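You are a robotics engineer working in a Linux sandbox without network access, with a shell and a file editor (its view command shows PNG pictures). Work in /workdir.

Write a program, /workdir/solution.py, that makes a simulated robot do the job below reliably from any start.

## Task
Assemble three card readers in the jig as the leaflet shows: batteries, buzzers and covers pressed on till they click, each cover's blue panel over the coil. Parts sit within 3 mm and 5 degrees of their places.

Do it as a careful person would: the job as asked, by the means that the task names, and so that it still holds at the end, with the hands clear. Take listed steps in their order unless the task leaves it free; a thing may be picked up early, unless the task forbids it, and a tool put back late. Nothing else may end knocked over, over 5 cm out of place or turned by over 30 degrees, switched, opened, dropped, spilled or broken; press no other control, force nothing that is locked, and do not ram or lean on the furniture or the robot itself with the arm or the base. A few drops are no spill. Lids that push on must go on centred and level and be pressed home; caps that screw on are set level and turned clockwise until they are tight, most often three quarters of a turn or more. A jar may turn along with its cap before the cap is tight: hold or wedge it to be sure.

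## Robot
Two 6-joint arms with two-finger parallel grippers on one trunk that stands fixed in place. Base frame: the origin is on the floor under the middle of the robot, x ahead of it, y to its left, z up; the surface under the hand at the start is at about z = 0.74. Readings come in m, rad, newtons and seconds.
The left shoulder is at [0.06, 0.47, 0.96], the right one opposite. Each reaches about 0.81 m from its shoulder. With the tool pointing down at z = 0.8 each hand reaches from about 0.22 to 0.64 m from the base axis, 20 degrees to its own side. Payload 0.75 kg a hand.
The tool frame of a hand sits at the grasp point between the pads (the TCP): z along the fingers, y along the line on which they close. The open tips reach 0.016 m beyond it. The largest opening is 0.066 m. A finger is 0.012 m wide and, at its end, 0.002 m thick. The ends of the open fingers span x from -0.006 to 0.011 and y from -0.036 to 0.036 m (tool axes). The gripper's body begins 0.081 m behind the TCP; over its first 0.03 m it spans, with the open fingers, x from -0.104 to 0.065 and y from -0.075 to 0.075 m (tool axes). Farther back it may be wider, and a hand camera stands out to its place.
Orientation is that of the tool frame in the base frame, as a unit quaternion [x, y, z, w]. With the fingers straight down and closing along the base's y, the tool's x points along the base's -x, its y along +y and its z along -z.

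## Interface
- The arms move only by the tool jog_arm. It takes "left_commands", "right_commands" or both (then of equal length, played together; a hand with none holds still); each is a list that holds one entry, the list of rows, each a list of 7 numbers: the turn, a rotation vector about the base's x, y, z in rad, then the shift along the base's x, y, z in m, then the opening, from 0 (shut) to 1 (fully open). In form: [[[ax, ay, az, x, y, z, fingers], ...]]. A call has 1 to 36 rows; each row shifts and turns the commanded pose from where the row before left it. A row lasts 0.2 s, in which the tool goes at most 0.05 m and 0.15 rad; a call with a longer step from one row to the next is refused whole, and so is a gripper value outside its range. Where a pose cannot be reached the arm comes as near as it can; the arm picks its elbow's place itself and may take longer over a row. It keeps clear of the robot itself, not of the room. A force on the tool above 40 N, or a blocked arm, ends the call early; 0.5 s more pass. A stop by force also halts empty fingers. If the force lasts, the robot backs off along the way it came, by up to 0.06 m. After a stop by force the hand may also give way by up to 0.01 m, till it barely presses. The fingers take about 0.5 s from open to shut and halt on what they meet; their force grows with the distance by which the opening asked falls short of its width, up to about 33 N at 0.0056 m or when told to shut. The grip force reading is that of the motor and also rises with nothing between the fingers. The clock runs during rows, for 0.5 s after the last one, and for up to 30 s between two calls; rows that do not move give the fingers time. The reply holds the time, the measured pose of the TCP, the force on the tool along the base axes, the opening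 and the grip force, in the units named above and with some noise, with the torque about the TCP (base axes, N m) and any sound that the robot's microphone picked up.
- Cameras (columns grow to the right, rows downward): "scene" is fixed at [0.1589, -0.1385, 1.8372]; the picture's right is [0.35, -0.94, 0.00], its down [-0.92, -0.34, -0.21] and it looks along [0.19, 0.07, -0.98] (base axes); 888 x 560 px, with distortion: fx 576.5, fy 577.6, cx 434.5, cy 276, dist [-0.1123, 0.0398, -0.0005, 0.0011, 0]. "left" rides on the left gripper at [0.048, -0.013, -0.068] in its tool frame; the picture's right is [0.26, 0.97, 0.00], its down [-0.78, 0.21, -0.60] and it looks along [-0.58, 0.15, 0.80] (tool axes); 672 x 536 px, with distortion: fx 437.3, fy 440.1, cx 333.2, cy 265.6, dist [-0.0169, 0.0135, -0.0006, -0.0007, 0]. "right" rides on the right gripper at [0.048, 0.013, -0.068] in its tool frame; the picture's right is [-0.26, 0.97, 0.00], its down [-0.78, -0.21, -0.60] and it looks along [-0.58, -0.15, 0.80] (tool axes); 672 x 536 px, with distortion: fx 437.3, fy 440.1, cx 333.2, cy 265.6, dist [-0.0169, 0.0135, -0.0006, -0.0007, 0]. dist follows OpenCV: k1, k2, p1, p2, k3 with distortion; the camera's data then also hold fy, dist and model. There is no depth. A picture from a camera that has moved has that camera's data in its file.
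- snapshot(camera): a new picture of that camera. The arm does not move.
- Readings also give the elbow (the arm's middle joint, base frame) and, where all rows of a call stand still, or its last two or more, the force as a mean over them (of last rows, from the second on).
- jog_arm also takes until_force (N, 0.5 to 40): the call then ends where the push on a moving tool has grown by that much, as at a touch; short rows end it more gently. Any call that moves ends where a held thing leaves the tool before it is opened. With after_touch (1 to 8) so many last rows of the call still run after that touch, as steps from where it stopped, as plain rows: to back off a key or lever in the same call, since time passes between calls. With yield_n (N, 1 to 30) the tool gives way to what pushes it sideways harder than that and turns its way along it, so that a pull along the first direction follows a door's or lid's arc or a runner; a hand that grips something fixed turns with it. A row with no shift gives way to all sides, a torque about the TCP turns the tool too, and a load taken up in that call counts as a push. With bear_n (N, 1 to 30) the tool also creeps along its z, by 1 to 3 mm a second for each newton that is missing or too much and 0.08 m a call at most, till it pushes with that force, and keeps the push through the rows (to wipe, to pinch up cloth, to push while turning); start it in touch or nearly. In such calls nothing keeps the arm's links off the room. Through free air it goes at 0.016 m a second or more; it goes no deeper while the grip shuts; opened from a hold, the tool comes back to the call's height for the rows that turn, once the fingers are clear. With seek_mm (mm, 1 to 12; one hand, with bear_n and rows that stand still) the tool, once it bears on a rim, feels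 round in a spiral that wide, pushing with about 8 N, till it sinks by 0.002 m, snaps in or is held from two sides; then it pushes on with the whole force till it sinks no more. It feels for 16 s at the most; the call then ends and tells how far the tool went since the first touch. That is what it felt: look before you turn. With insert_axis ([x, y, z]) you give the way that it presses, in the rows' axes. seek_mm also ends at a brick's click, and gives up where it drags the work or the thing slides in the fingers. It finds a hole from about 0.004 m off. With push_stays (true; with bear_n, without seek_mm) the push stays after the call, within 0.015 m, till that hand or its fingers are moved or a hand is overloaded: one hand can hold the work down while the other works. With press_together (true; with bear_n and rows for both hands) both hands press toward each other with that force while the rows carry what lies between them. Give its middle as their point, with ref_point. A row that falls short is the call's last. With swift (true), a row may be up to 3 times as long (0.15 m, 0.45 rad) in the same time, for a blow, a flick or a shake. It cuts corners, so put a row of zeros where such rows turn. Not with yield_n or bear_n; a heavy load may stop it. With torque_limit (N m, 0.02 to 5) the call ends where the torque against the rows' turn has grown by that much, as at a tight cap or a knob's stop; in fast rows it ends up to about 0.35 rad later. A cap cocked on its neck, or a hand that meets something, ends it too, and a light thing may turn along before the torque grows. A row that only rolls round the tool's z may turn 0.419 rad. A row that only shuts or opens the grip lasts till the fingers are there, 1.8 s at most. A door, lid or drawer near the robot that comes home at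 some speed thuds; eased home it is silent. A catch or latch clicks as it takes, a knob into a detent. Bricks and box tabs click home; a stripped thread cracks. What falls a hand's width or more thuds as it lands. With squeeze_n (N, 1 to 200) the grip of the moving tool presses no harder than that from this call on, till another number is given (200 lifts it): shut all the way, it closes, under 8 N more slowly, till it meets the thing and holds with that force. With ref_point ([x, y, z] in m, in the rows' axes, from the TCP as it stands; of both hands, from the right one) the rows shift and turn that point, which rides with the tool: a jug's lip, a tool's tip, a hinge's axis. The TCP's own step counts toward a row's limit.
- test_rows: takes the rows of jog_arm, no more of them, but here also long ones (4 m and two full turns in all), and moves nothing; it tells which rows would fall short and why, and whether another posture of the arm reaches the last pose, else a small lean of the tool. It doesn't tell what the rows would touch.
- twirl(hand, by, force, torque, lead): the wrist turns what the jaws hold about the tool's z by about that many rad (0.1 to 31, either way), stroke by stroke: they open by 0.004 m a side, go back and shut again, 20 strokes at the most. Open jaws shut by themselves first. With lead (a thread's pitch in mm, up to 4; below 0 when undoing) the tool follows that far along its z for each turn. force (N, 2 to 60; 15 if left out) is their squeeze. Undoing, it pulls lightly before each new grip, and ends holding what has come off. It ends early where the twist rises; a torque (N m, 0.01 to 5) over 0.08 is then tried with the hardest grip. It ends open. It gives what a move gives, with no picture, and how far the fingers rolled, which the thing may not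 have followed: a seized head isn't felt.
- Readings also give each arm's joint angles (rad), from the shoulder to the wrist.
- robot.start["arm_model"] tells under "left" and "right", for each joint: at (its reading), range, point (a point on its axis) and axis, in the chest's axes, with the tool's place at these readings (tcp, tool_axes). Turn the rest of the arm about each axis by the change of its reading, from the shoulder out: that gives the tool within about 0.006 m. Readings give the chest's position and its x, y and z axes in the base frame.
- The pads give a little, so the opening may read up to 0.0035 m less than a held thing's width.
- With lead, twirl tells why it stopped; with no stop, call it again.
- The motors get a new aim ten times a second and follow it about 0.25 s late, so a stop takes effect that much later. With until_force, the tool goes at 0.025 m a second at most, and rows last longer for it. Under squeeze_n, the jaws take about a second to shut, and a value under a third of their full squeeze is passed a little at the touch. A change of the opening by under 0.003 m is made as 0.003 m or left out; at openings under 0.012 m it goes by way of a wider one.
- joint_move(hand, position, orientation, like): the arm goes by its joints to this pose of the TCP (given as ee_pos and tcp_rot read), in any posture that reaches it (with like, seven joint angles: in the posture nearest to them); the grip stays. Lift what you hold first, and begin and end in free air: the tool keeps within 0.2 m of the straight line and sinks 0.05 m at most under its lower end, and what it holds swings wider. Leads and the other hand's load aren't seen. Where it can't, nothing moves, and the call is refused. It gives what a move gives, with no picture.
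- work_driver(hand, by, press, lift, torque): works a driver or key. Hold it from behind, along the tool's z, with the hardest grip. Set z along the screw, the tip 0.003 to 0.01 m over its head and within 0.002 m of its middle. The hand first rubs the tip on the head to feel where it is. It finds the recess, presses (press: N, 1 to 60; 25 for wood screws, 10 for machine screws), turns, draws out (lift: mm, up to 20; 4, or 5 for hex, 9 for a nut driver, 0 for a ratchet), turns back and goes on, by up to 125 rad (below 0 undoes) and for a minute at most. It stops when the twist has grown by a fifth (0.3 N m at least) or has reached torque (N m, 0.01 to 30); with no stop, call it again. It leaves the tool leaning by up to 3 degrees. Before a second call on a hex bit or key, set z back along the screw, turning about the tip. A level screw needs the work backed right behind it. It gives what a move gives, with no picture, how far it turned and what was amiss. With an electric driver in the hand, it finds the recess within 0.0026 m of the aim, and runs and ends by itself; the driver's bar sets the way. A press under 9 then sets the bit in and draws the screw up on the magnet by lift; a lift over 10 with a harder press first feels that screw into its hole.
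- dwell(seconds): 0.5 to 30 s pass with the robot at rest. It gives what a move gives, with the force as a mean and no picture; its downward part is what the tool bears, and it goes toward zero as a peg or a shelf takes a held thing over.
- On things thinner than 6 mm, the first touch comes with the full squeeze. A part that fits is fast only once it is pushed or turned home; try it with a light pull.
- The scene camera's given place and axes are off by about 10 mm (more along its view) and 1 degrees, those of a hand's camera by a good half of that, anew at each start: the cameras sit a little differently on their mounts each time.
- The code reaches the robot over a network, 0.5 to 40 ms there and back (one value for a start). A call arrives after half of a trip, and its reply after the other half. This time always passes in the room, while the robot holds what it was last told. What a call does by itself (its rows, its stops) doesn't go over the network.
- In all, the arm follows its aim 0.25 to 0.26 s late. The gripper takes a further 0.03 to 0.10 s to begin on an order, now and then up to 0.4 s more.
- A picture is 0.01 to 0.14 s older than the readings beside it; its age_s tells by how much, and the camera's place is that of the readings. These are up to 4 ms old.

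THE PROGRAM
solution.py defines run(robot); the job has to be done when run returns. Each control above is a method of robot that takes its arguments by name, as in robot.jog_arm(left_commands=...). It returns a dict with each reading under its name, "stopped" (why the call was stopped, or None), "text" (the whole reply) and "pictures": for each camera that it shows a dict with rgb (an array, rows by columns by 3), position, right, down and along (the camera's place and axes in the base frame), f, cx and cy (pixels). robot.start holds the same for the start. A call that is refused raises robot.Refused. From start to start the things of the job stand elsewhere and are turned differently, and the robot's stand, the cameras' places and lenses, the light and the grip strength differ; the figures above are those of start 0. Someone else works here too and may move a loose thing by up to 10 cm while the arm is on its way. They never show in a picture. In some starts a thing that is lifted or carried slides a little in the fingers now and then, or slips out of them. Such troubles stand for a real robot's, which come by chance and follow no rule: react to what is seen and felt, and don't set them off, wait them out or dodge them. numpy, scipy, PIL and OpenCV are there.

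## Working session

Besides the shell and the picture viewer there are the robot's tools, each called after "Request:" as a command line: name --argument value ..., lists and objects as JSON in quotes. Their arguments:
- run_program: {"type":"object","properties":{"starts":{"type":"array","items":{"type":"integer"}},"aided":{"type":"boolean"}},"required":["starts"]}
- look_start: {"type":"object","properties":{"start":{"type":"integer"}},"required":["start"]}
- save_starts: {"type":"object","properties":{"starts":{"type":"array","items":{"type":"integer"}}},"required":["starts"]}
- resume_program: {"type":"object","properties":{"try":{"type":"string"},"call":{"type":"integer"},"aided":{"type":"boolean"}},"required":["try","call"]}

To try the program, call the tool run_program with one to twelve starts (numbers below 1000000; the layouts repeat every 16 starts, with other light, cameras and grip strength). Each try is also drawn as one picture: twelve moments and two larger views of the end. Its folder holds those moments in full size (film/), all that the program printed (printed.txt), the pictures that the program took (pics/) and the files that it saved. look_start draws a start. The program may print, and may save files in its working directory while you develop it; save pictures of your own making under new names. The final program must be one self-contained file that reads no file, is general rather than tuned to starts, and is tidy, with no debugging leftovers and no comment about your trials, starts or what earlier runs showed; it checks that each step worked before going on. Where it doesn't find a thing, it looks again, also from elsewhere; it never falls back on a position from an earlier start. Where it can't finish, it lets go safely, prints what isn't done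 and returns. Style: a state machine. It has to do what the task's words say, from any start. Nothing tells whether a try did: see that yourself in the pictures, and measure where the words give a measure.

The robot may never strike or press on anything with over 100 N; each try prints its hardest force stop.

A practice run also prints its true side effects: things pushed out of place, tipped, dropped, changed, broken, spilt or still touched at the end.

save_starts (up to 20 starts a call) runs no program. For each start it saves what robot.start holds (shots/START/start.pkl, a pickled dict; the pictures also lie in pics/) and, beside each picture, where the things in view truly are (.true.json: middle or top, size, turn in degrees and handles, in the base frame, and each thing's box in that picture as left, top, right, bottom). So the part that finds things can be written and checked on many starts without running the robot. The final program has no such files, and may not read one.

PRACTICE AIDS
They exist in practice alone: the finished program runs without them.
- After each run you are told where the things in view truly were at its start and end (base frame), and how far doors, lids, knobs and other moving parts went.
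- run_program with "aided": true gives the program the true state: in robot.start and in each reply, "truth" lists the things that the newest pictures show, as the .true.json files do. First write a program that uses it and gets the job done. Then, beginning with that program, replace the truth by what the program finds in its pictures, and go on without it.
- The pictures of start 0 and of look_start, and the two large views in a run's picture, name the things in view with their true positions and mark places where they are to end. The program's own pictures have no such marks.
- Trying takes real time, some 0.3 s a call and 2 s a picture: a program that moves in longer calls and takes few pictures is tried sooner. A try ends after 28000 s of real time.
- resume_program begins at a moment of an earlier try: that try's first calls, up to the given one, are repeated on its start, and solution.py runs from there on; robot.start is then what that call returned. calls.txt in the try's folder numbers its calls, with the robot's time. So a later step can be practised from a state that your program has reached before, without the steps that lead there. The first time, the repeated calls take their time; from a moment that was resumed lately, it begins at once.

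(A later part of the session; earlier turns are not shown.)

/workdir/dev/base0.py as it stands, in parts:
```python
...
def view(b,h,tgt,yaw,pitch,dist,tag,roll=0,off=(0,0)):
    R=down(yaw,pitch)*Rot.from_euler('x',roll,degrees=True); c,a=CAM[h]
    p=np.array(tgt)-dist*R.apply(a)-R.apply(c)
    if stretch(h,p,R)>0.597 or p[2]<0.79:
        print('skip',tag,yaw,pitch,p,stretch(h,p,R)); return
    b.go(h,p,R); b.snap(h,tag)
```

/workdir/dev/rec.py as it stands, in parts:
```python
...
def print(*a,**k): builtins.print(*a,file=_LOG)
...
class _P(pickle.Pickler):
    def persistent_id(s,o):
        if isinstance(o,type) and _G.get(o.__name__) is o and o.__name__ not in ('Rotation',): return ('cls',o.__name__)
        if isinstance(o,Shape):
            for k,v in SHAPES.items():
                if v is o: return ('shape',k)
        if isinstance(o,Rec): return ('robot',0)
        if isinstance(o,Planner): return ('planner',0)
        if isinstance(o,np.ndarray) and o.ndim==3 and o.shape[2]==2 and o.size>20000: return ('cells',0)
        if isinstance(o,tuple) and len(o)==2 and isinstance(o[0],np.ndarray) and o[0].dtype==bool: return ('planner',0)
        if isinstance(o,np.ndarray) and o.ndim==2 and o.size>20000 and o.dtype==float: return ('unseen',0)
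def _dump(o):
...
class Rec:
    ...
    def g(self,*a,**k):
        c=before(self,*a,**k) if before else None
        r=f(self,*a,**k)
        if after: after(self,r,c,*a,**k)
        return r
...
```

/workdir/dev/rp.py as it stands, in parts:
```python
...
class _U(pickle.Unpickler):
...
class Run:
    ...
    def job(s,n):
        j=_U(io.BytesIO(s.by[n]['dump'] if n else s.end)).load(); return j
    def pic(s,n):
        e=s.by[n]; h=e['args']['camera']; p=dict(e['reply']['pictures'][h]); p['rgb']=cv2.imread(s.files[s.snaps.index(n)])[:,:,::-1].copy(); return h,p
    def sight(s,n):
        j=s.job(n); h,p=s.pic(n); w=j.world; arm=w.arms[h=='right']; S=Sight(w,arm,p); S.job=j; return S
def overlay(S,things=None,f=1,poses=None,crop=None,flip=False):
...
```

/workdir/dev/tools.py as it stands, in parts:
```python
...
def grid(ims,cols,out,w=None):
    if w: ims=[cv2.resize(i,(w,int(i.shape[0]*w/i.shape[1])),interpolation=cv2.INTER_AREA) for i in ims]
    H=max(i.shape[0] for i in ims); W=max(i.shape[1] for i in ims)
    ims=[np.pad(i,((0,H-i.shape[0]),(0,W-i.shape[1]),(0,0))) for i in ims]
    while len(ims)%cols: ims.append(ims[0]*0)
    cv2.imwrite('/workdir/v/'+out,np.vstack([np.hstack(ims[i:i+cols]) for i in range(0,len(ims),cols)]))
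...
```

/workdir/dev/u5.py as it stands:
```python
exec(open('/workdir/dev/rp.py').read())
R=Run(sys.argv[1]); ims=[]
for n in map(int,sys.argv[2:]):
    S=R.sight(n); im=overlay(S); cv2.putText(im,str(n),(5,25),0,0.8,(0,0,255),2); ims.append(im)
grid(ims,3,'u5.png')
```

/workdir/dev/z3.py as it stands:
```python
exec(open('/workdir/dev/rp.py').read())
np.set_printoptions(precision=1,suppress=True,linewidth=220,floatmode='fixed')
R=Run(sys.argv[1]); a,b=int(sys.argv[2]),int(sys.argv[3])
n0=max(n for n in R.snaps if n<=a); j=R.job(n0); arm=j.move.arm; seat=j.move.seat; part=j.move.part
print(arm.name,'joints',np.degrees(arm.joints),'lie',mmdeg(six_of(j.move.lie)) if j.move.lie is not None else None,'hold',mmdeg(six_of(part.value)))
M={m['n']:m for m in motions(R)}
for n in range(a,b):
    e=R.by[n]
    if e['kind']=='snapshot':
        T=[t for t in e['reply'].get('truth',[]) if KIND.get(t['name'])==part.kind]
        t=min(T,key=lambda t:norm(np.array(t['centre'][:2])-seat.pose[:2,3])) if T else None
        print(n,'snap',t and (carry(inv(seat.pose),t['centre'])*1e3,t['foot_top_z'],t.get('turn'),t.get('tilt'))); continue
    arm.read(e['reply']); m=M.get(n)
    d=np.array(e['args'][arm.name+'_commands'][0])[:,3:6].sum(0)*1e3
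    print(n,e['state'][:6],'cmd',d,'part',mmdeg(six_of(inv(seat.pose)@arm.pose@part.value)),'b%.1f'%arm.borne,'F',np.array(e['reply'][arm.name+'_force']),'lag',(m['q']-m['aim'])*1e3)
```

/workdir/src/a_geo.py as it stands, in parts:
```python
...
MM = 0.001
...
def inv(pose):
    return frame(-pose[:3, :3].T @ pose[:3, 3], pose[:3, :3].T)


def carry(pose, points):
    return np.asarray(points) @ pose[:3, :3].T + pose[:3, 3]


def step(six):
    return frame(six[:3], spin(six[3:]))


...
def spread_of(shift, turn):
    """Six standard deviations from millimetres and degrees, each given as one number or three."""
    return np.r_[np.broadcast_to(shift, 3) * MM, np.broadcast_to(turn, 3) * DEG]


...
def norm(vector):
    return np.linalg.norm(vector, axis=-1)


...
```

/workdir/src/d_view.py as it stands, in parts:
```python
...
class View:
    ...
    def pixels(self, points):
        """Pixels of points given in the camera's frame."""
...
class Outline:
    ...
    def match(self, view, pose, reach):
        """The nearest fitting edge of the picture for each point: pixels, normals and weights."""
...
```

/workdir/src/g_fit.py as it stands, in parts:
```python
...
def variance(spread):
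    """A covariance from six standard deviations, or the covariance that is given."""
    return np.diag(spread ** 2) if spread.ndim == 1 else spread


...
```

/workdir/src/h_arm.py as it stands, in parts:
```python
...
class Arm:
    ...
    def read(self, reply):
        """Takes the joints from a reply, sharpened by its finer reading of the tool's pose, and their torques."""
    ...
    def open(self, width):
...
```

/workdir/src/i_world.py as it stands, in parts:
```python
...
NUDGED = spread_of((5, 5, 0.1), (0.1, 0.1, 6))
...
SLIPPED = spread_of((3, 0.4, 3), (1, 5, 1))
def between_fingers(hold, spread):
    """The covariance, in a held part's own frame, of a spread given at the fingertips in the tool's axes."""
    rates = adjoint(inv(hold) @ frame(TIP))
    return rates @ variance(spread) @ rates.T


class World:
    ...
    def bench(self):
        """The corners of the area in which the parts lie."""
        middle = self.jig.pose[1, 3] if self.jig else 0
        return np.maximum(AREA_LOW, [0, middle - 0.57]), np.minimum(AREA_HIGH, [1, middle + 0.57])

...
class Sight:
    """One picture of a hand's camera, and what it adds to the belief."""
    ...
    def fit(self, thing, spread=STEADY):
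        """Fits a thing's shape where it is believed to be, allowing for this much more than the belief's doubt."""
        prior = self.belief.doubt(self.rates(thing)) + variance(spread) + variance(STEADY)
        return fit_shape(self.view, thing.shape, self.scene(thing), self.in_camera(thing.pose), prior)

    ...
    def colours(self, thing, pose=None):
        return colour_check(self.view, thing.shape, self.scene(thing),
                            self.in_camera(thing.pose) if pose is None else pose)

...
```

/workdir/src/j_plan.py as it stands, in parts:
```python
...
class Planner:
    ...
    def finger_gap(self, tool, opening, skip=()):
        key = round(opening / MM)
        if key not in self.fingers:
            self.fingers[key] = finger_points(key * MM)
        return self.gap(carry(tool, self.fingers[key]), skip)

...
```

```bash
cd /workdir; export OMP_NUM_THREADS=1 OPENBLAS_NUM_THREADS=1; python3 dev/u5.py 020_start39 287 291 303 305 310 312; python3 dev/z3.py 020_start39 291 304 | cut -c1-150; python3 - <<'E'
exec(open('/workdir/dev/rp.py').read())
R=Run('020_start39')
for n in range(298,311):
    e=R.by[n]
    print(n,e['kind'],e['reply'].get('right_gripper_width'),e['reply'].get('right_grip_force'),[(t['name'][7:],t['centre'],t.get('tilt')) for t in e['reply'].get('truth',[]) if 'reader' in t['name'] and abs(t['centre'][1]+0.05)<0.04 and t['centre'][0]>0.45 and 'jig' not in t['name']] if e['kind']=='snapshot' else '')
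E
```

```text
right joints [ 50.0  50.1  70.9 -43.9  39.6  87.1] lie [-0.0  0.0  1.1 -0.0 -3.0  0.0] hold [  -0.1   -0.1   20.2  102.9 -109.4  -45.2]
291 snap (array([-2.1,  1.3, 18.1]), [0.78, 0.793], None, 4)
292 insert cmd [ 1.0 -0.5 -1.5] part [ 0.4  0.0 10.3 -0.2 -3.5  0.0] b-0.8 F [-0.6 -1.3  2.1] lag [ 0.3 13.2 -0.2  0.5  4.3 -2.4]
293 insert cmd [ 1.0 -0.5 -2.5] part [-0.1 -0.2  7.5 -0.2 -3.5  0.2] b-0.8 F [-1.7 -1.5  2.1] lag [ 2.7 12.6  1.5 -0.1  3.2 -2.3]
294 insert cmd [ 0.5  0.0 -2.0] part [ 0.1 -0.0  5.2 -0.3 -3.5  0.3] b0.9 F [-1.4 -1.8  3.9] lag [ 2.8 12.1  3.9 -1.3  1.8 -1.7]
295 insert cmd [ 0.0  0.0 -2.0] part [ 0.6 -0.5  2.1 -0.4 -3.7  0.3] b1.0 F [-4.2 -4.2  4.1] lag [ 2.8 13.4  3.7  1.6  3.7 -5.5]
296 insert cmd [ 0.0 -0.5 -2.5] part [ 0.4 -0.1  1.1 -0.3 -3.5  0.3] b0.8 F [-3.7 -3.3  3.8] lag [ 2.9 11.7  2.3  1.8  3.9 -4.8]
297 insert cmd [-0.5  0.0 -2.0] part [ 0.1  0.3  1.0 -0.2 -3.4  0.3] b1.0 F [-2.3 -1.8  3.9] lag [ 2.3  9.6  0.9  0.7  3.9 -3.7]
298 insert cmd [ 0.0  0.0 -1.5] part [-0.1  0.8  1.3 -0.1 -3.2  0.2] b1.6 F [-0.9  0.2  4.6] lag [ 1.9  6.9  0.8  0.1  4.2 -1.6]
299 insert cmd [ 0.0  0.0 -1.5] part [-0.2  0.9  1.3  0.0 -3.2  0.1] b4.7 F [-3.9 -4.3  7.7] lag [ 2.3  4.1  1.2  0.2  6.0 -1.0]
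300 insert cmd [0.0 0.0 3.7] part [-0.2  0.8  1.2  0.0 -3.2  0.1] b2.3 F [-3.4 -2.5  4.8] lag [ 2.3 11.8  0.5 -5.8  1.2  6.7]
301 insert cmd [0.0 0.0 0.0] part [-1.2 -0.2  0.9 -0.0 -3.4  0.5] b1.3 F [-3.3 -4.4  3.8] lag [ 4.3 12.2  0.1 -4.0  1.3 -0.1]
302 insert cmd [ 2.4  6.9 56.0] part [-0.5 -0.3 31.7 -0.2 -3.7 -0.0] b-8.8 F [ 1.1 -0.7 -6.6] lag [ 0.9 49.8  6.0 -3.5  4.2  7.5]
303 snap (array([ 1.0,  0.1, 39.1]), [0.799, 0.816], None, 7)
298 jog_arm 0.0408 32.3 
299 jog_arm 0.0408 32.3 
300 jog_arm 0.0408 33.3 
301 jog_arm 0.0472 4.4 
302 jog_arm 0.0472 4.1 
303 snapshot None None [('chassis', [0.509, -0.052, 0.798], 7), ('board', [0.53, -0.052, 0.808], 7)]
304 jog_arm 0.0472 4.4 
305 snapshot None None [('chassis', [0.521, -0.034, 0.826], 6), ('board', [0.542, -0.034, 0.835], 6)]
306 jog_arm 0.0472 4.4 
307 snapshot None None [('chassis', [0.534, -0.057, 0.85], 6), ('board', [0.555, -0.057, 0.859], 6)]
308 jog_arm 0.0472 3.9 
309 jog_arm 0.066 0.1 
310 snapshot None None [('chassis', [0.544, -0.033, 0.771], 5), ('board', [0.565, -0.032, 0.78], 5)]
```

View /workdir/v/u5.png

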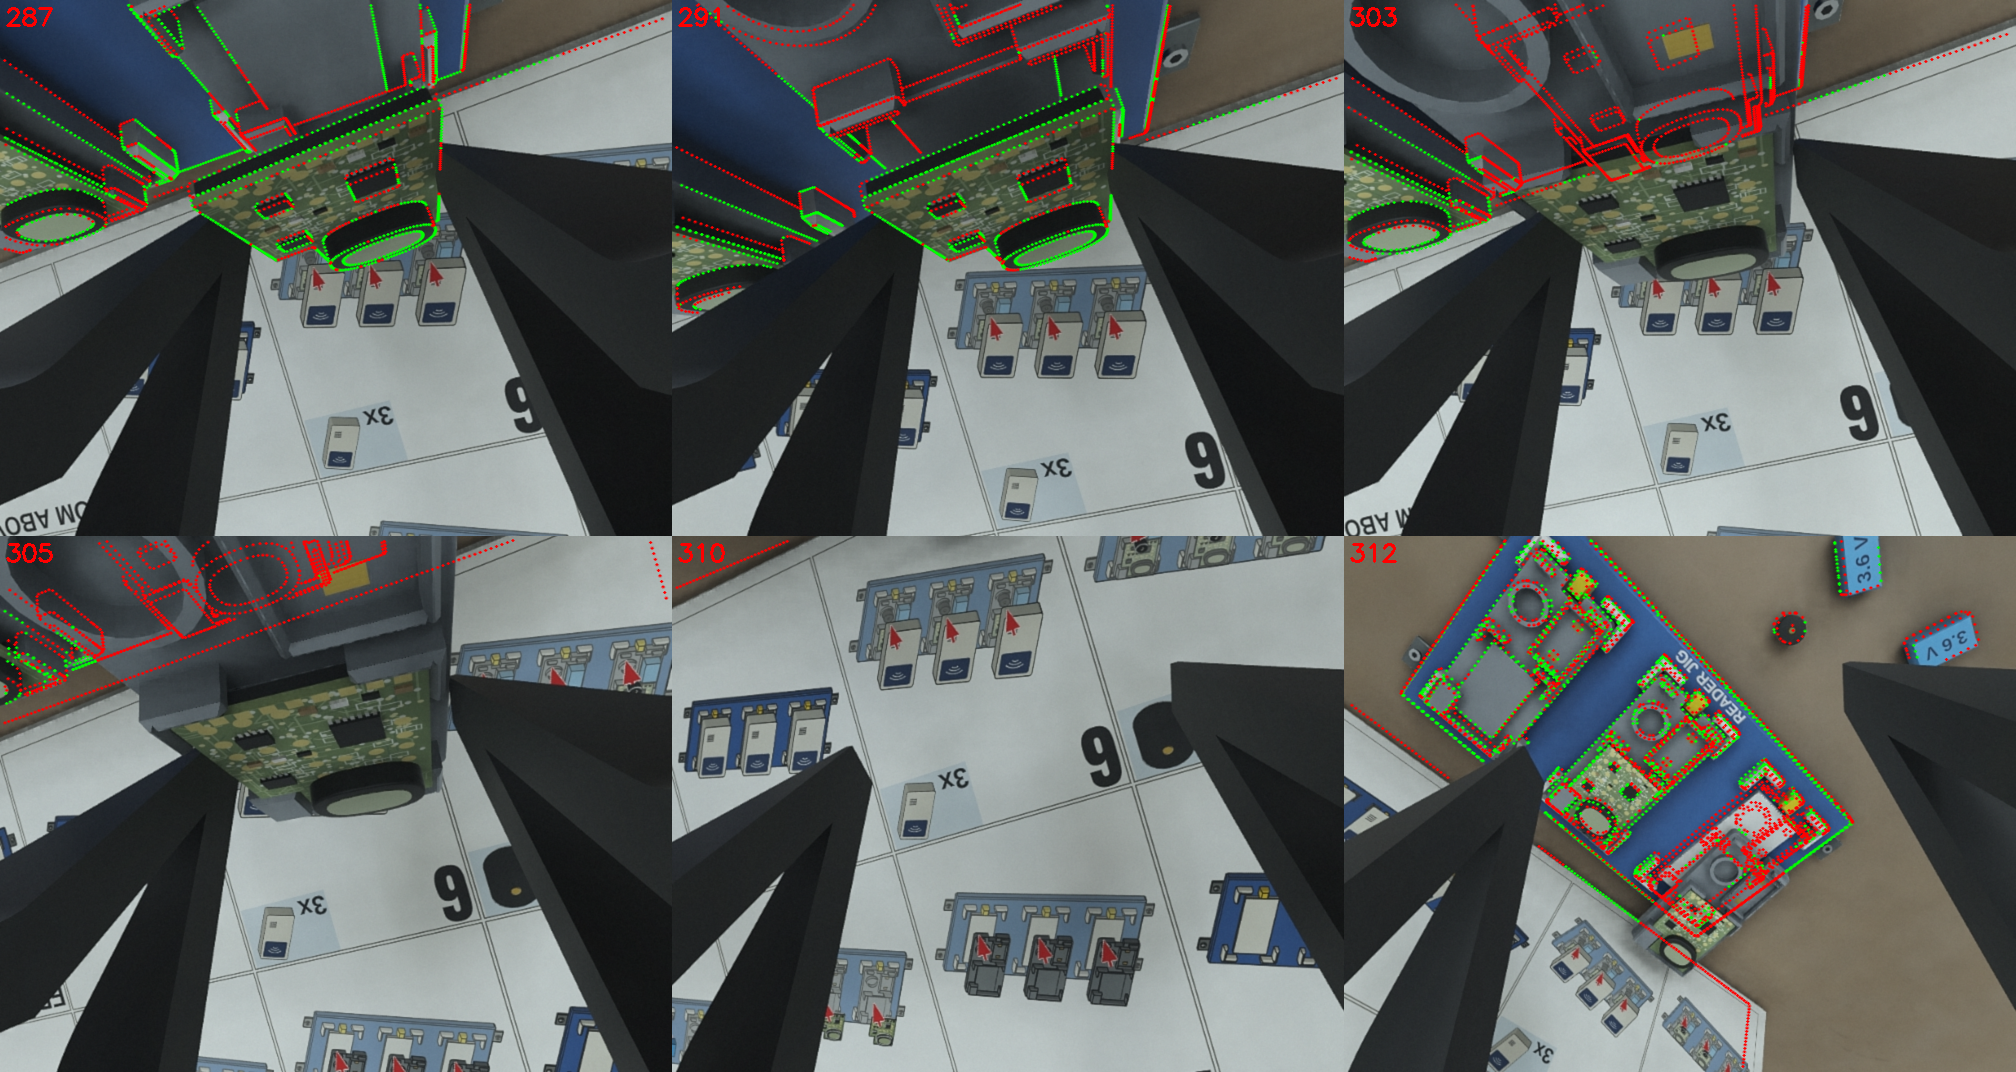

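```bash
cd /workdir; export OMP_NUM_THREADS=1 OPENBLAS_NUM_THREADS=1; cat > dev/z8.py <<'E'
exec(open('/workdir/dev/rp.py').read())
import collections
D=collections.defaultdict(list)
for d in sorted(glob.glob('/workdir/runs/0[12][90]_*')):
    name=os.path.basename(d); R=Run(name); g={}
    for e in R.log:
        if e['kind']!='jog_arm': continue
        h='left' if 'left_commands' in e['args'] else 'right'; w=e['args'][h+'_commands'][0][-1][6]*66
        if e['state'] in('insert','set_down') and g.get(h)==0 and w>0:
            n0=max(n for n in R.snaps if n<e['n']); kind=R.job(n0).move.part.kind
            nx=R.by[e['n']+1]['reply']
            D[kind,e['state']].append((round(w),e['reply'][h+'_gripper_width']*1e3-w,e['reply'][h+'_grip_force'],nx.get(h+'_grip_force'),name,e['n']))
        g[h]=w
for k,v in sorted(D.items()):
    a=np.array([x[:3] for x in v]); print(k,dict(collections.Counter(a[:,0])),'diff %.1f..%.1f'%(a[:,1].min(),a[:,1].max()),'force',np.sort(a[:,2])[-4:])
    for x in v:
        if x[1]>0.5 or x[2]>1.5: print('     ',x)
R=Run('020_start39'); S=R.sight(291); j=S.job; arm=j.move.arm; arm.read(R.by[300]['reply']); P=Planner(j.world)
for w in (42,44,46,48,50,52,54,58,62,66): print(w,'%.1f'%(P.finger_gap(arm.pose,w*MM)*1e3),end='; ')
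E
python3 dev/z8.py
```

```text
Traceback (most recent call last):
  File "/workdir/dev/z8.py", line 5, in <module>
    name=os.path.basename(d); R=Run(name); g={}
                                ~~~^^^^^^
  File "<string>", line 12, in __init__
FileNotFoundError: [Errno 2] No such file or directory: '/workdir/runs/010_start6/log.pkl'
```

```bash
cd /workdir; export OMP_NUM_THREADS=1 OPENBLAS_NUM_THREADS=1; sed -i "s#sorted(glob.glob('/workdir/runs/0\[12\]\[90\]_\*'))#sorted(glob.glob('/workdir/runs/019_*')+glob.glob('/workdir/runs/020_*'))#" dev/z8.py; python3 dev/z8.py
```

```text
('battery', 'insert') {np.float64(36.0): 46, np.float64(40.0): 2, np.float64(30.0): 2, np.float64(24.0): 1, np.float64(38.0): 1, np.float64(44.0): 1} diff -0.4..0.0 force [0.2 0.2 0.3 0.7]
('battery', 'set_down') {np.float64(44.0): 3} diff -0.2..-0.1 force [0.  0.  0.1]
('board', 'insert') {np.float64(54.0): 49, np.float64(46.0): 10} diff -0.4..1.2 force [0.2 0.2 0.3 4.4]
      (46, 1.2000000000000028, 4.4, 4.1, '020_start39', 301)
('board', 'set_down') {np.float64(54.0): 29} diff -1.6..0.0 force [0.1 0.1 0.2 0.4]
('buzzer', 'insert') {np.float64(20.0): 33, np.float64(28.0): 13, np.float64(24.0): 3, np.float64(22.0): 2} diff -0.5..0.6 force [0.2 0.2 0.2 0.3]
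      (20, 0.6000000000000014, 0.1, 0.0, '019_start28', 498)
      (20, 0.6000000000000014, 0.1, 0.0, '019_start28', 532)
      (28, 0.6000000000000014, 0.0, 0.0, '019_start9', 517)
      (20, 0.6000000000000014, 0.1, 0.2, '020_start17', 463)
      (20, 0.6000000000000014, 0.1, 0.1, '020_start17', 501)
      (20, 0.6000000000000014, 0.0, 0.1, '020_start17', 537)
      (24, 0.6000000000000014, 0.1, 0.1, '020_start24', 472)
      (28, 0.6000000000000014, 0.2, 0.2, '020_start31', 557)
      (28, 0.6000000000000014, 0.1, 0.1, '020_start32', 616)
      (20, 0.6000000000000014, 0.1, 0.1, '020_start43', 590)
('buzzer', 'set_down') {np.float64(28.0): 1} diff 0.5..0.5 force [0.1]
('chassis', 'insert') {np.float64(66.0): 60} diff -0.5..-0.1 force [0.1 0.1 0.1 0.2]
('chassis', 'set_down') {np.float64(66.0): 31, np.float64(62.0): 1} diff -1.6..0.6 force [0.2 0.2 0.2 0.3]
      (62, 0.6000000000000085, 0.0, 0.0, '019_start30', 200)
('cover', 'insert') {np.float64(66.0): 53} diff -0.3..0.1 force [0.2 0.2 0.2 0.2]
('cover', 'set_down') {np.float64(66.0): 15} diff -0.5..0.0 force [0.1 0.1 0.1 0.2]
42 0.5; 44 0.3; 46 0.4; 48 0.3; 50 0.3; 52 0.2; 54 0.2; 58 1.3; 62 3.3; 66 5.1; 
```

```bash
cd /workdir; export OMP_NUM_THREADS=1 OPENBLAS_NUM_THREADS=1; cat > dev/slides.py <<'E'
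import re,glob,sys
for f in sorted(glob.glob('/workdir/runs/'+sys.argv[1]+'/log.txt')):
    st=None; kind=None; out=[]; n=0
    for l in open(f):
        m=re.match(r'\[#(\d+) (\d+)s.*\] (\w+) ?(.*)',l)
        if m:
            st=m[3]
            if st=='APPROACH': kind=m[4].split()[1][:4]
            if st=='BRING': n+=1
        m=re.match(r'\s+held #(\d+) .*\[(.*)\]',l)
        if m and st!='GRIP':
            v=list(map(float,m[2].split()))
            if (v[0]**2+v[1]**2+v[2]**2)**.5>1.2: out.append('#%s %s %s z%.1f x%.1f r%.0f,%.0f'%(m[1],kind,st[:3],v[2],v[0],v[3],v[4]))
        if l[0] not in ' [' and not l.startswith(('END','All')): out.append(l.strip()[:60])
    print(f.split('/')[-2],n,out)
E
python3 dev/slides.py '020_*'; ./pl 020_start37 | grep -B7 -A7 -E "has turned|did not close" | cut -c1-150; ./pl 020_start32 | grep -B5 -A5 -E "not under" | cut -c1-150;  ./pl 020_start26 | grep -B5 -A5 -E "not under" | cut -c1-150
```

```text
020_start17 19 []
020_start20 20 []
020_start24 17 []
020_start26 18 ['grip: the buzzer is not under the hand']
020_start29 20 ['#37 chas INS z-5.9 x-0.1 r-0,0', '#125 chas INS z-5.5 x-0.1 r0,0', 'grip: the buzzer is not under the hand', '#642 cove INS z-1.5 x-0.1 r3,0']
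020_start31 19 []
020_start32 20 ['#86 chas SET z-6.8 x0.0 r-0,-0', '#197 chas INS z-5.9 x0.0 r-4,-0', 'grip: the battery is not under the hand', 'grip: the battery is not under the hand', 'grip: the battery is not under the hand', '#920 cove INS z0.2 x-0.0 r5,0']
020_start35 18 ['#518 buzz INS z-2.9 x0.1 r0,1', '#756 cove INS z-0.8 x-0.1 r4,0']
020_start37 18 ['#88 chas INS z-5.8 x-0.1 r-0,0', 'insert: the battery has turned in the fingers', '#427 batt SET z2.8 x1.5 r-0,5', 'grip: the fingers did not close on the cover', '#783 cove INS z-3.4 x-0.0 r2,0']
020_start39 10 ['#65 chas INS z-3.9 x-0.0 r-1,-0', '#218 chas INS z-4.6 x-0.1 r-2,0', 'inspect: the board of reader 1 does not show in its place', 'Not done: the board of reader 1, the battery of reader 1, th']
020_start43 21 ['#62 chas INS z-5.6 x0.0 r-2,0', '#223 chas INS z-3.5 x0.1 r-2,-0', '#468 batt INS z-2.9 x1.4 r-1,-3', '#506 batt SET z-2.2 x0.2 r-0,-1', '#751 cove INS z-1.1 x-0.0 r4,0']
020_start44 9 ['bring: the right arm was stopped: stopped in row 14 (right h', 'Not done: the board of reader 3, the battery of reader 1, th']
 open 0.0 -> 30.8
 line [0.1 -0.2 -2.7 -0.1 -0.0 -0.2]
 held #420 q0.75 n162 s0 [0.2 0.1 -0.2 0.2 -1.2 0.2]
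 look #420 l: batt q0.75 s0
[#420 514s] BRING 
[#421 522s] INSERT 
 unseen #422 batt(478,5)
insert: the battery has turned in the fingers
[#422 522s] RECOVER 
[#424 524s] PUT_ASIDE 
[#426 534s] SET_DOWN 
 held #427 q0.75 n101 s2 [1.5 -0.7 2.8 -0.1 5.1 -0.1]
 look #427 l: batt q0.75 s2
 line [0.7 -2.1 2.3 -0.2 -0.2 0.0]
 lower 1 h0.7 [0.5 -1.9 -0.7 -0.2 -0.2 0.0]
--
 lower 5 h-0.5 [-0.5 0.1 0.5 -0.3 -0.3 -0.1]
 line [1.8 0.1 -0.9 -0.1 -0.2 0.1]
 lower 1 h-1.0 [1.8 0.2 1.0 -0.1 -0.2 0.2]
 line [1.8 -0.5 0.4 -0.3 -0.1 -0.1]
 lower 1 h-1.3 [1.4 0.4 1.3 -0.3 -0.1 -0.1]
 lower 5 h0.5 [2.2 -0.9 -0.5 -0.3 -0.1 -0.1]
 open 0.0 -> 0.0
grip: the fingers did not close on the cover
[#751 888s] RECOVER 
 unseen #757 cove(605,-476)
 forget cove(605,-476)
 look #757 r: 
[#757 893s] SEARCH 
 look #759 r: cove q0.99 s0
 new cove(527,-462) cove q0.99 s1
 look #451 r: batt q0.57 s3
[#451 584s] GRIP 
 line [0.1 -0.9 1.1 0.1 -0.1 -0.0]
 lower 2 h-1.3 [-0.2 -0.2 1.3 -0.0 -0.0 -0.1]
 unseen #456 batt(344,-309)
grip: the battery is not under the hand
[#456 588s] RECOVER 
 look #462 r: batt q0.51 s0, buzz q0.72 s0
[#462 593s] APPROACH right batt(344,-310) pitch -40 -> nest 0 cost 4.9
 look #464 r: batt q0.52 s1
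[#464 595s] GRIP 
 line [-0.7 0.2 1.5 0.1 -0.1 0.1]
 lower 2 h-0.1 [-0.8 -0.2 0.1 0.2 -0.1 0.1]
 unseen #469 batt(344,-310)
grip: the battery is not under the hand
[#469 599s] RECOVER 
 unseen #475 batt(344,-310)
 forget batt(344,-310)
 look #475 r: buzz q0.73 s0
[#475 604s] SEARCH 
--
 look #479 r: batt q0.72 s7
[#479 615s] GRIP 
 line [-0.4 -0.1 -1.1 -0.2 0.1 -0.2]
 lower 2 h0.3 [0.1 -0.1 -0.3 -0.0 -0.1 -0.1]
 unseen #484 batt(344,-309)
grip: the battery is not under the hand
[#484 619s] RECOVER 
 look #490 r: batt q1.00 s0, buzz q0.95 s1
[#490 624s] APPROACH right batt(344,-310) pitch -35 -> nest 0 cost 6.3
 look #492 r: batt q0.83 s2
[#492 636s] GRIP 
 look #512 l: buzz q0.61 s1, buzz q0.61 s1
[#512 603s] GRIP 
 line [1.9 -0.5 1.3 -0.3 -0.1 0.3]
 lower 2 h-0.4 [-0.0 -0.9 0.4 -0.3 -0.1 0.5]
 unseen #517 buzz(233,-55)
grip: the buzzer is not under the hand
[#517 607s] RECOVER 
 look #523 l: buzz q0.85 s1, buzz q0.79 s0
[#523 612s] APPROACH right buzz(232,-55) pitch -30 -> nest 0 cost 1.0
 look #526 r: buzz q0.74 s1
[#526 622s] GRIP 
```

```bash
cd /workdir; export OMP_NUM_THREADS=1 OPENBLAS_NUM_THREADS=1; cat > dev/z7.py <<'E'
exec(open('/workdir/dev/rp.py').read())
ims=[]
for a in sys.argv[1:]:
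    r,n=a.split(':'); R=Run(r); S=R.sight(int(n)); part=S.job.move.part
    c=np.clip(S.view.pixels(carry(inv(S.arm.camera.pose),part.middle)),[130,110],[540,420]); crop=(c[0]-130,c[1]-110,c[0]+130,c[1]+110)
    f=S.fit(part); w=S.fit(part,between_fingers(part.value,SLIPPED)*6 if S.arm.held else NUDGED)
    im=overlay(S,[part],f=2,crop=crop,poses=[max(f,w,key=lambda f:f.merit).pose]); cv2.putText(im,a,(5,25),0,0.7,(0,0,255),2); ims.append(im)
    print(a,'fit q%.2f n%d'%(f.quality,f.count),'wider q%.2f s%.1f'%(w.quality,w.surprise),np.round(S.colours(part),2),np.round(S.colours(part,w.pose),2))
grid(ims,4,'z7.png')
E
./pl 020_start29 | grep -B1 "not under"; python3 dev/z7.py 020_start37:420 020_start37:422 020_start37:427 020_start32:451 020_start32:456 020_start32:484 020_start26:517 020_start29:$(./pl 020_start29 | grep -B1 "not under" | grep -o '#[0-9]*' | tr -d '#')
```

```text
 unseen #535 buzz(382,15)
grip: the buzzer is not under the hand
020_start37:420 fit q0.75 n162 wider q0.75 s0.0 [1.   0.48] [1.   0.48]
020_start37:422 fit q0.43 n161 wider q0.51 s0.8 [1.   0.53] [0.99 0.59]
020_start37:427 fit q0.75 n160 wider q0.74 s1.2 [1.  0.4] [1.   0.45]
020_start32:451 fit q0.49 n105 wider q0.49 s0.7 [1.   0.76] [1.   0.79]
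020_start32:456 fit q0.47 n126 wider q0.44 s0.4 [1.   0.72] [1.   0.72]
020_start32:484 fit q0.45 n166 wider q0.49 s1.7 [1.  0.3] [1.  0.3]Traceback (most recent call last):
  File "/workdir/dev/z7.py", line 6, in <module>
    f=S.fit(part); w=S.fit(part,between_fingers(part.value,SLIPPED)*6 if S.arm.held else NUDGED)
  File "/workdir/src/i_world.py", line 151, in fit
    prior = self.belief.doubt(self.rates(thing)) + variance(spread) + variance(STEADY)
            ~~~~~~~~~~~~~~~~~^^^^^^^^^^^^^^^^^^^
  File "/workdir/src/g_fit.py", line 143, in doubt
    return matrix @ self.covariance @ matrix.T
           ~~~~~~~~~~~~~~~~~~~~~~~~~^~~~~~~~~~
ValueError: matmul: Input operand 1 has a mismatch in its core dimension 0, with gufunc signature (n?,k),(k,m?)->(n?,m?) (size 304 is different from 122)
```

View /workdir/v/z7.png

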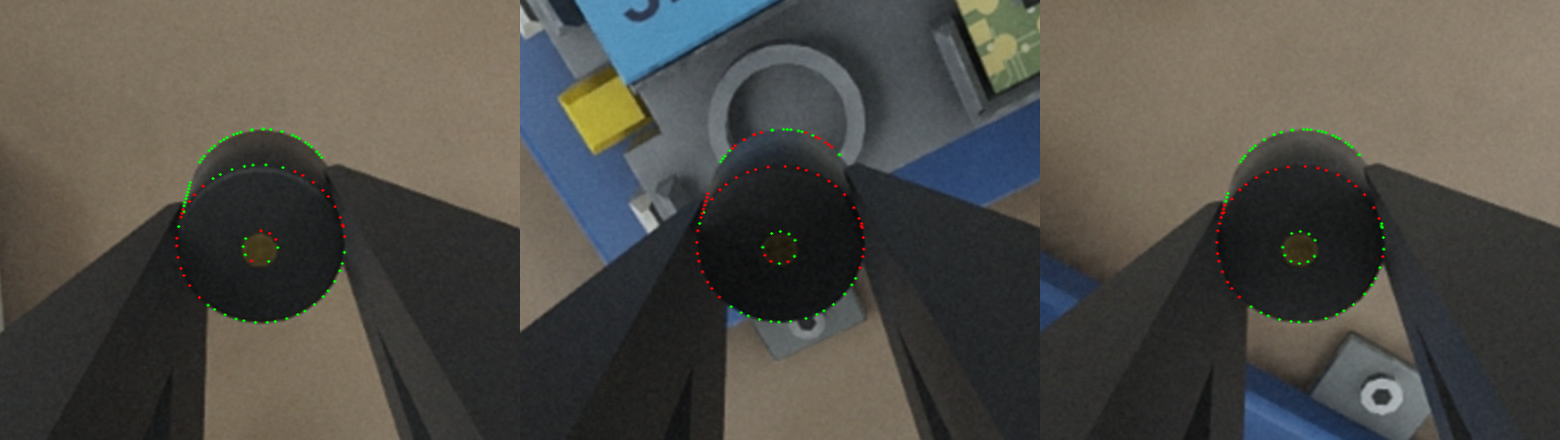

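```bash
cd /workdir; export OMP_NUM_THREADS=1 OPENBLAS_NUM_THREADS=1; sed -i "s/o.size>20000 and o.dtype==float: return ('unseen',0)/o.size>20000 and o.dtype==float and o.shape[0]!=o.shape[1]: return ('unseen',0)/" dev/rec.py; python3 dev/z7.py 020_start37:420 020_start37:422 020_start37:427 020_start32:451 020_start32:456 020_start32:484 020_start29:535 | tail -1; ./pl 020_start26 | grep -E "new buzz|forget"; cat > dev/z9.py <<'E'
exec(open('/workdir/dev/rp.py').read())
ims=[]
for a in sys.argv[2:]:
    r,n=a.split(':'); im=Run(r).pic(int(n))[1]['rgb'][:,:,::-1].copy(); cv2.putText(im,a,(5,25),0,0.7,(0,0,255),2); ims.append(im)
grid(ims,int(sys.argv[1]),'z9.png',w=500)
E
python3 dev/z9.py 3 020_start26:512 020_start26:517 020_start26:523
```

```text
020_start29:535 fit q0.50 n78 wider q0.49 s0.5 [1.   0.78] [1.   0.78]
 new buzz(501,-166) buzz q0.91 s0
 new buzz(232,-55) buzz q0.71 s0
 new buzz(259,-302) buzz q0.92 s0
 new buzz(232,-55) buzz q0.91 s13
```

View /workdir/v/z7.png

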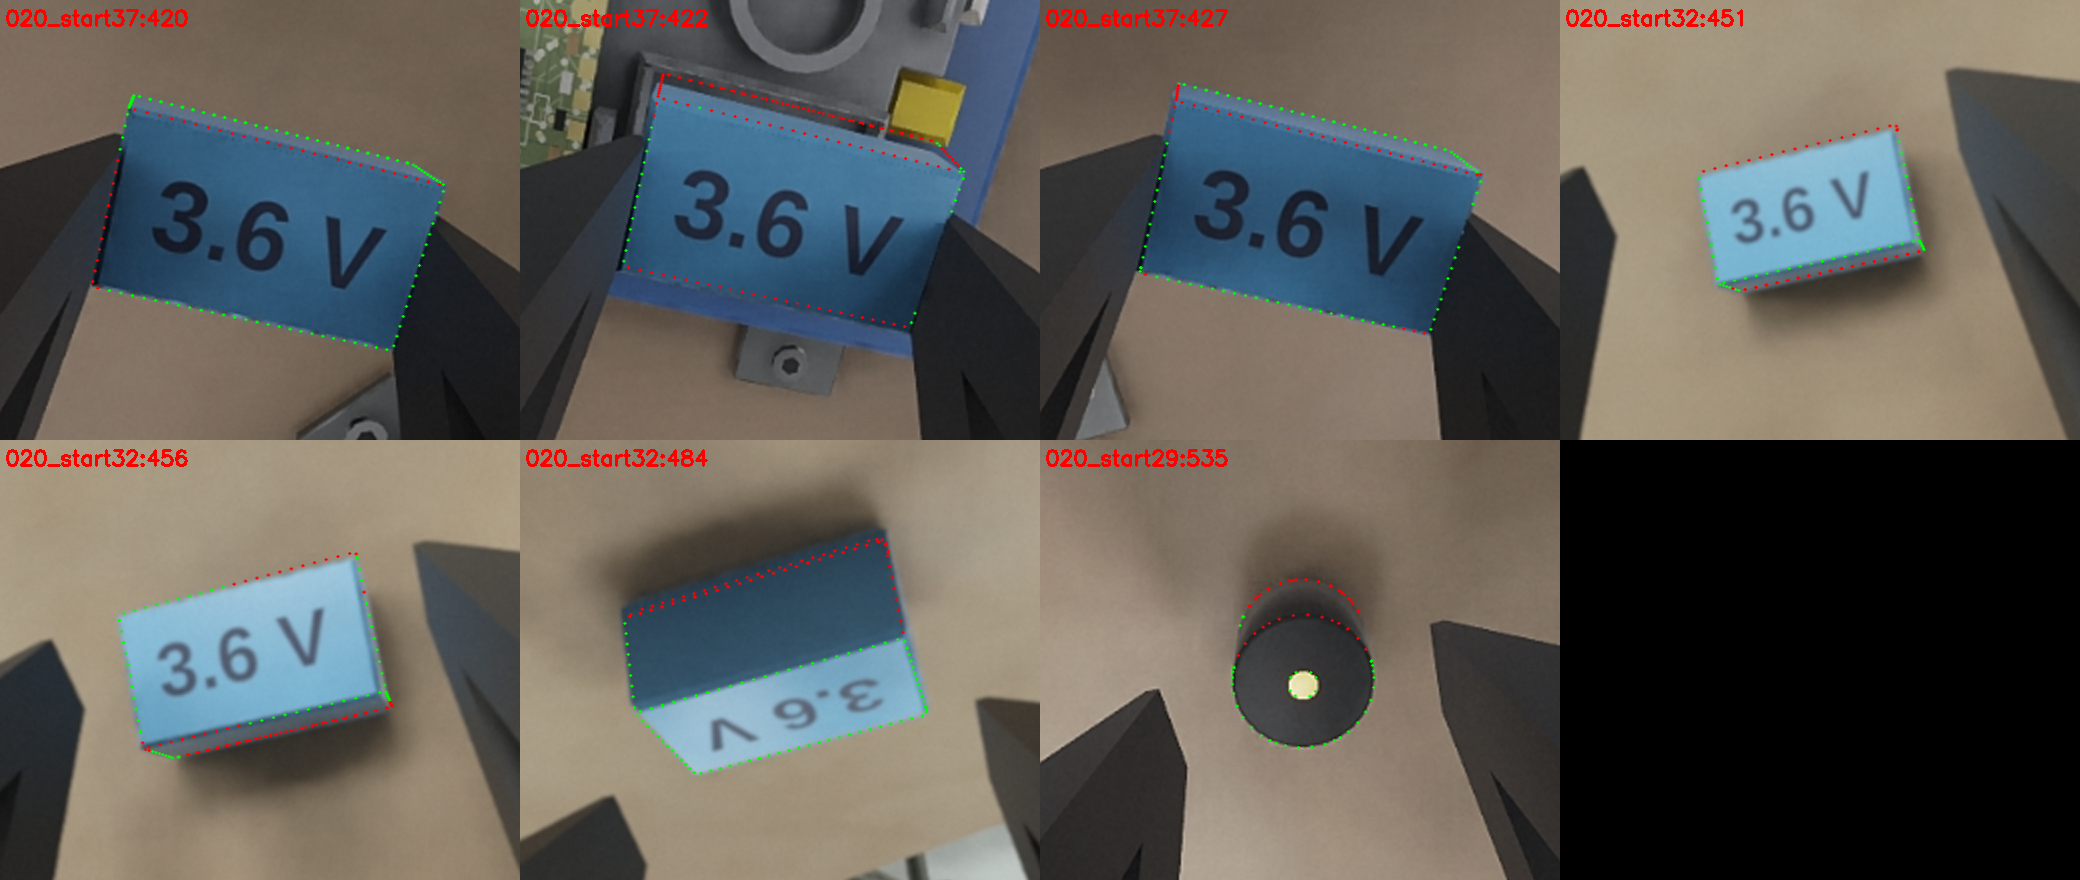

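View /workdir/v/z9.png

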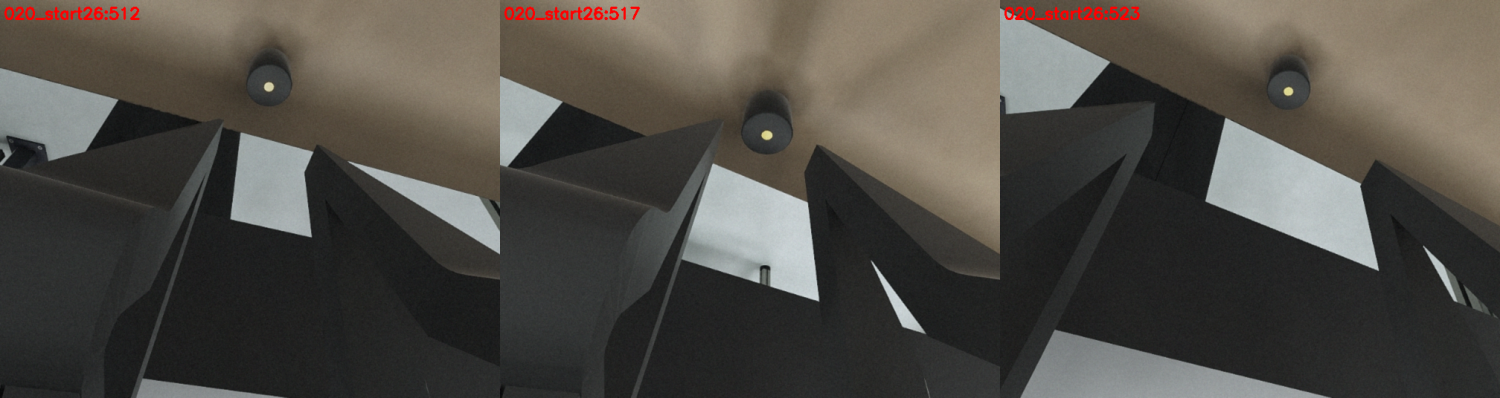

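```bash
cd /workdir; export OMP_NUM_THREADS=1 OPENBLAS_NUM_THREADS=1; cat > dev/b1.py <<'E'
# collects a benchmark: (run, n, role) with the job's part in view
exec(open('/workdir/dev/rp.py').read())
import random; random.seed(1); out=[]
for d in sorted(glob.glob('/workdir/runs/019_*')+glob.glob('/workdir/runs/020_*')):
    name=os.path.basename(d); R=Run(name); c=[]
    for n in R.snaps:
        st=R.by[n]['state']
        if st not in('approach','grip','insert','inspect'): continue
        j=R.job(n)
        if j.world.belief.covariance.shape[0]!=j.world.belief.covariance.shape[1]: continue
        p=j.move.part; held=isinstance(p.parent,Arm)
        if st=='approach':
            nx=[m for m in R.snaps if m>n]
            if not nx or R.by[nx[0]]['state']!='grip': continue
        role={'approach':'hover','inspect':'seated'}.get(st) or ('held' if held and st=='grip' else 'over' if held else 'close')
        c.append((p.kind,role,n))
    random.shuffle(c); seen=set()
    for k,r,n in c:
        if (k,r) in seen: continue
        seen.add((k,r)); h,p=R.pic(n); out.append((name,n,k,r,R.by[n]['dump'],h,p))
    for a,b,r in (('020_start37',422,'over'),('020_start32',451,'hover'),('020_start32',456,'close'),('020_start32',484,'close'),('020_start29',535,'close'),('019_start2',499,'over')):
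        if a==name: h,p=R.pic(b); out.append((name,b,R.job(b).move.part.kind,r,R.by[b]['dump'],h,p))
pickle.dump(out,open('/tmp/bench.pkl','wb')); print(len(out))
E
python3 dev/b1.py
cat > dev/b2.py <<'E'
# fit quality and recovery from a wrong prior, per kind and role
exec(open('/workdir/dev/rp.py').read())
import collections
from multiprocessing import Pool
B=pickle.load(open('/tmp/bench.pkl','rb'))
if len(sys.argv)>1: B=[b for b in B if b[2] in sys.argv[1:]]
def one(i):
    name,n,k,r,dump,h,p=B[i]; j=_U(io.BytesIO(dump)).load(); S=Sight(j.world,j.world.arms[h=='right'],p); part=j.move.part
    held=isinstance(part.parent,Arm); spread=between_fingers(part.value,SLIPPED)*3 if held else (NUDGED if r!='seated' else spread_of(3,4))
    f=max(S.fit(part),S.fit(part,spread),key=lambda f:f.merit if f else -9)
    if f is None: return None
    col=S.colours(part,f.pose)[1]
    rng=np.random.default_rng(i); v=part.value.copy(); cov=variance(spread)
    d=np.linalg.cholesky(cov)@rng.normal(size=6)*0.8; part.value=v@step(d); g=S.fit(part,spread); part.value=v
    e=norm(carry(g.pose,part.shape.middle)-carry(f.pose,part.shape.middle)) if g else 9
    part.value=v@step(np.r_[part.shape.high[0]*1.2,part.shape.high[1]*0.5,0,0,0,0.5]); w=S.fit(part); cw=S.colours(part,w.pose)[1] if w else 0
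    return k,r,f.merit,col,e,g.merit if g else 0,w.merit if w else 0,cw,name,n
with Pool(2) as P: res=[r for r in P.map(one,range(len(B))) if r]
D=collections.defaultdict(list)
for r in res: D[r[0]].append(r)
for k,v in sorted(D.items()):
    a=np.array([x[2:8] for x in v])
    print('%-8s n%3d merit p2/10/50 %.2f %.2f %.2f  <0.5:%2d  col p2/10 %.2f %.2f | off>1mm %2d of which merit>.55 %2d | wrong merit p50/95/max %.2f %.2f %.2f'%(k,len(v),*np.percentile(a[:,0],[2,10,50]),(a[:,0]<0.5).sum(),*np.percentile(a[:,1],[2,10]),(a[:,2]>0.001).sum(),((a[:,2]>0.001)&(a[:,3]>0.55)).sum(),*np.percentile(a[:,4],[50,95,100])))
print([(r[8],r[9],r[0],r[1],round(r[2],2)) for r in sorted(res,key=lambda r:r[2])[:6]])
E
time python3 dev/b2.py
```

```text
442
battery  n 80 merit p2/10/50 0.51 0.70 0.92  <0.5: 2  col p2/10 0.33 0.46 | off>1mm  7 of which merit>.55  4 | wrong merit p50/95/max 0.05 0.11 0.14
board    n 99 merit p2/10/50 0.58 0.61 0.77  <0.5: 0  col p2/10 0.74 0.79 | off>1mm  1 of which merit>.55  0 | wrong merit p50/95/max 0.05 0.09 0.16
buzzer   n 82 merit p2/10/50 0.46 0.59 0.81  <0.5: 6  col p2/10 0.72 0.76 | off>1mm 12 of which merit>.55  4 | wrong merit p50/95/max 0.05 0.19 0.27
chassis  n100 merit p2/10/50 0.57 0.62 0.70  <0.5: 1  col p2/10 0.63 0.71 | off>1mm  0 of which merit>.55  0 | wrong merit p50/95/max 0.03 0.05 0.08
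cover    n 80 merit p2/10/50 0.80 0.86 0.99  <0.5: 0  col p2/10 0.87 0.92 | off>1mm  0 of which merit>.55  0 | wrong merit p50/95/max 0.02 0.05 0.07
[('019_start27', 684, 'buzzer', 'over', np.float64(0.41)), ('019_start2', 499, 'buzzer', 'over', np.float64(0.44)), ('020_start32', 456, 'battery', 'close', np.float64(0.47)), ('020_start29', 599, 'buzzer', 'over', np.float64(0.47)), ('019_start9', 501, 'buzzer', 'over', np.float64(0.48)), ('020_start32', 484, 'battery', 'close', np.float64(0.49))]
real	2m37.553s
user	4m34.079s
sys	0m2.858s
```

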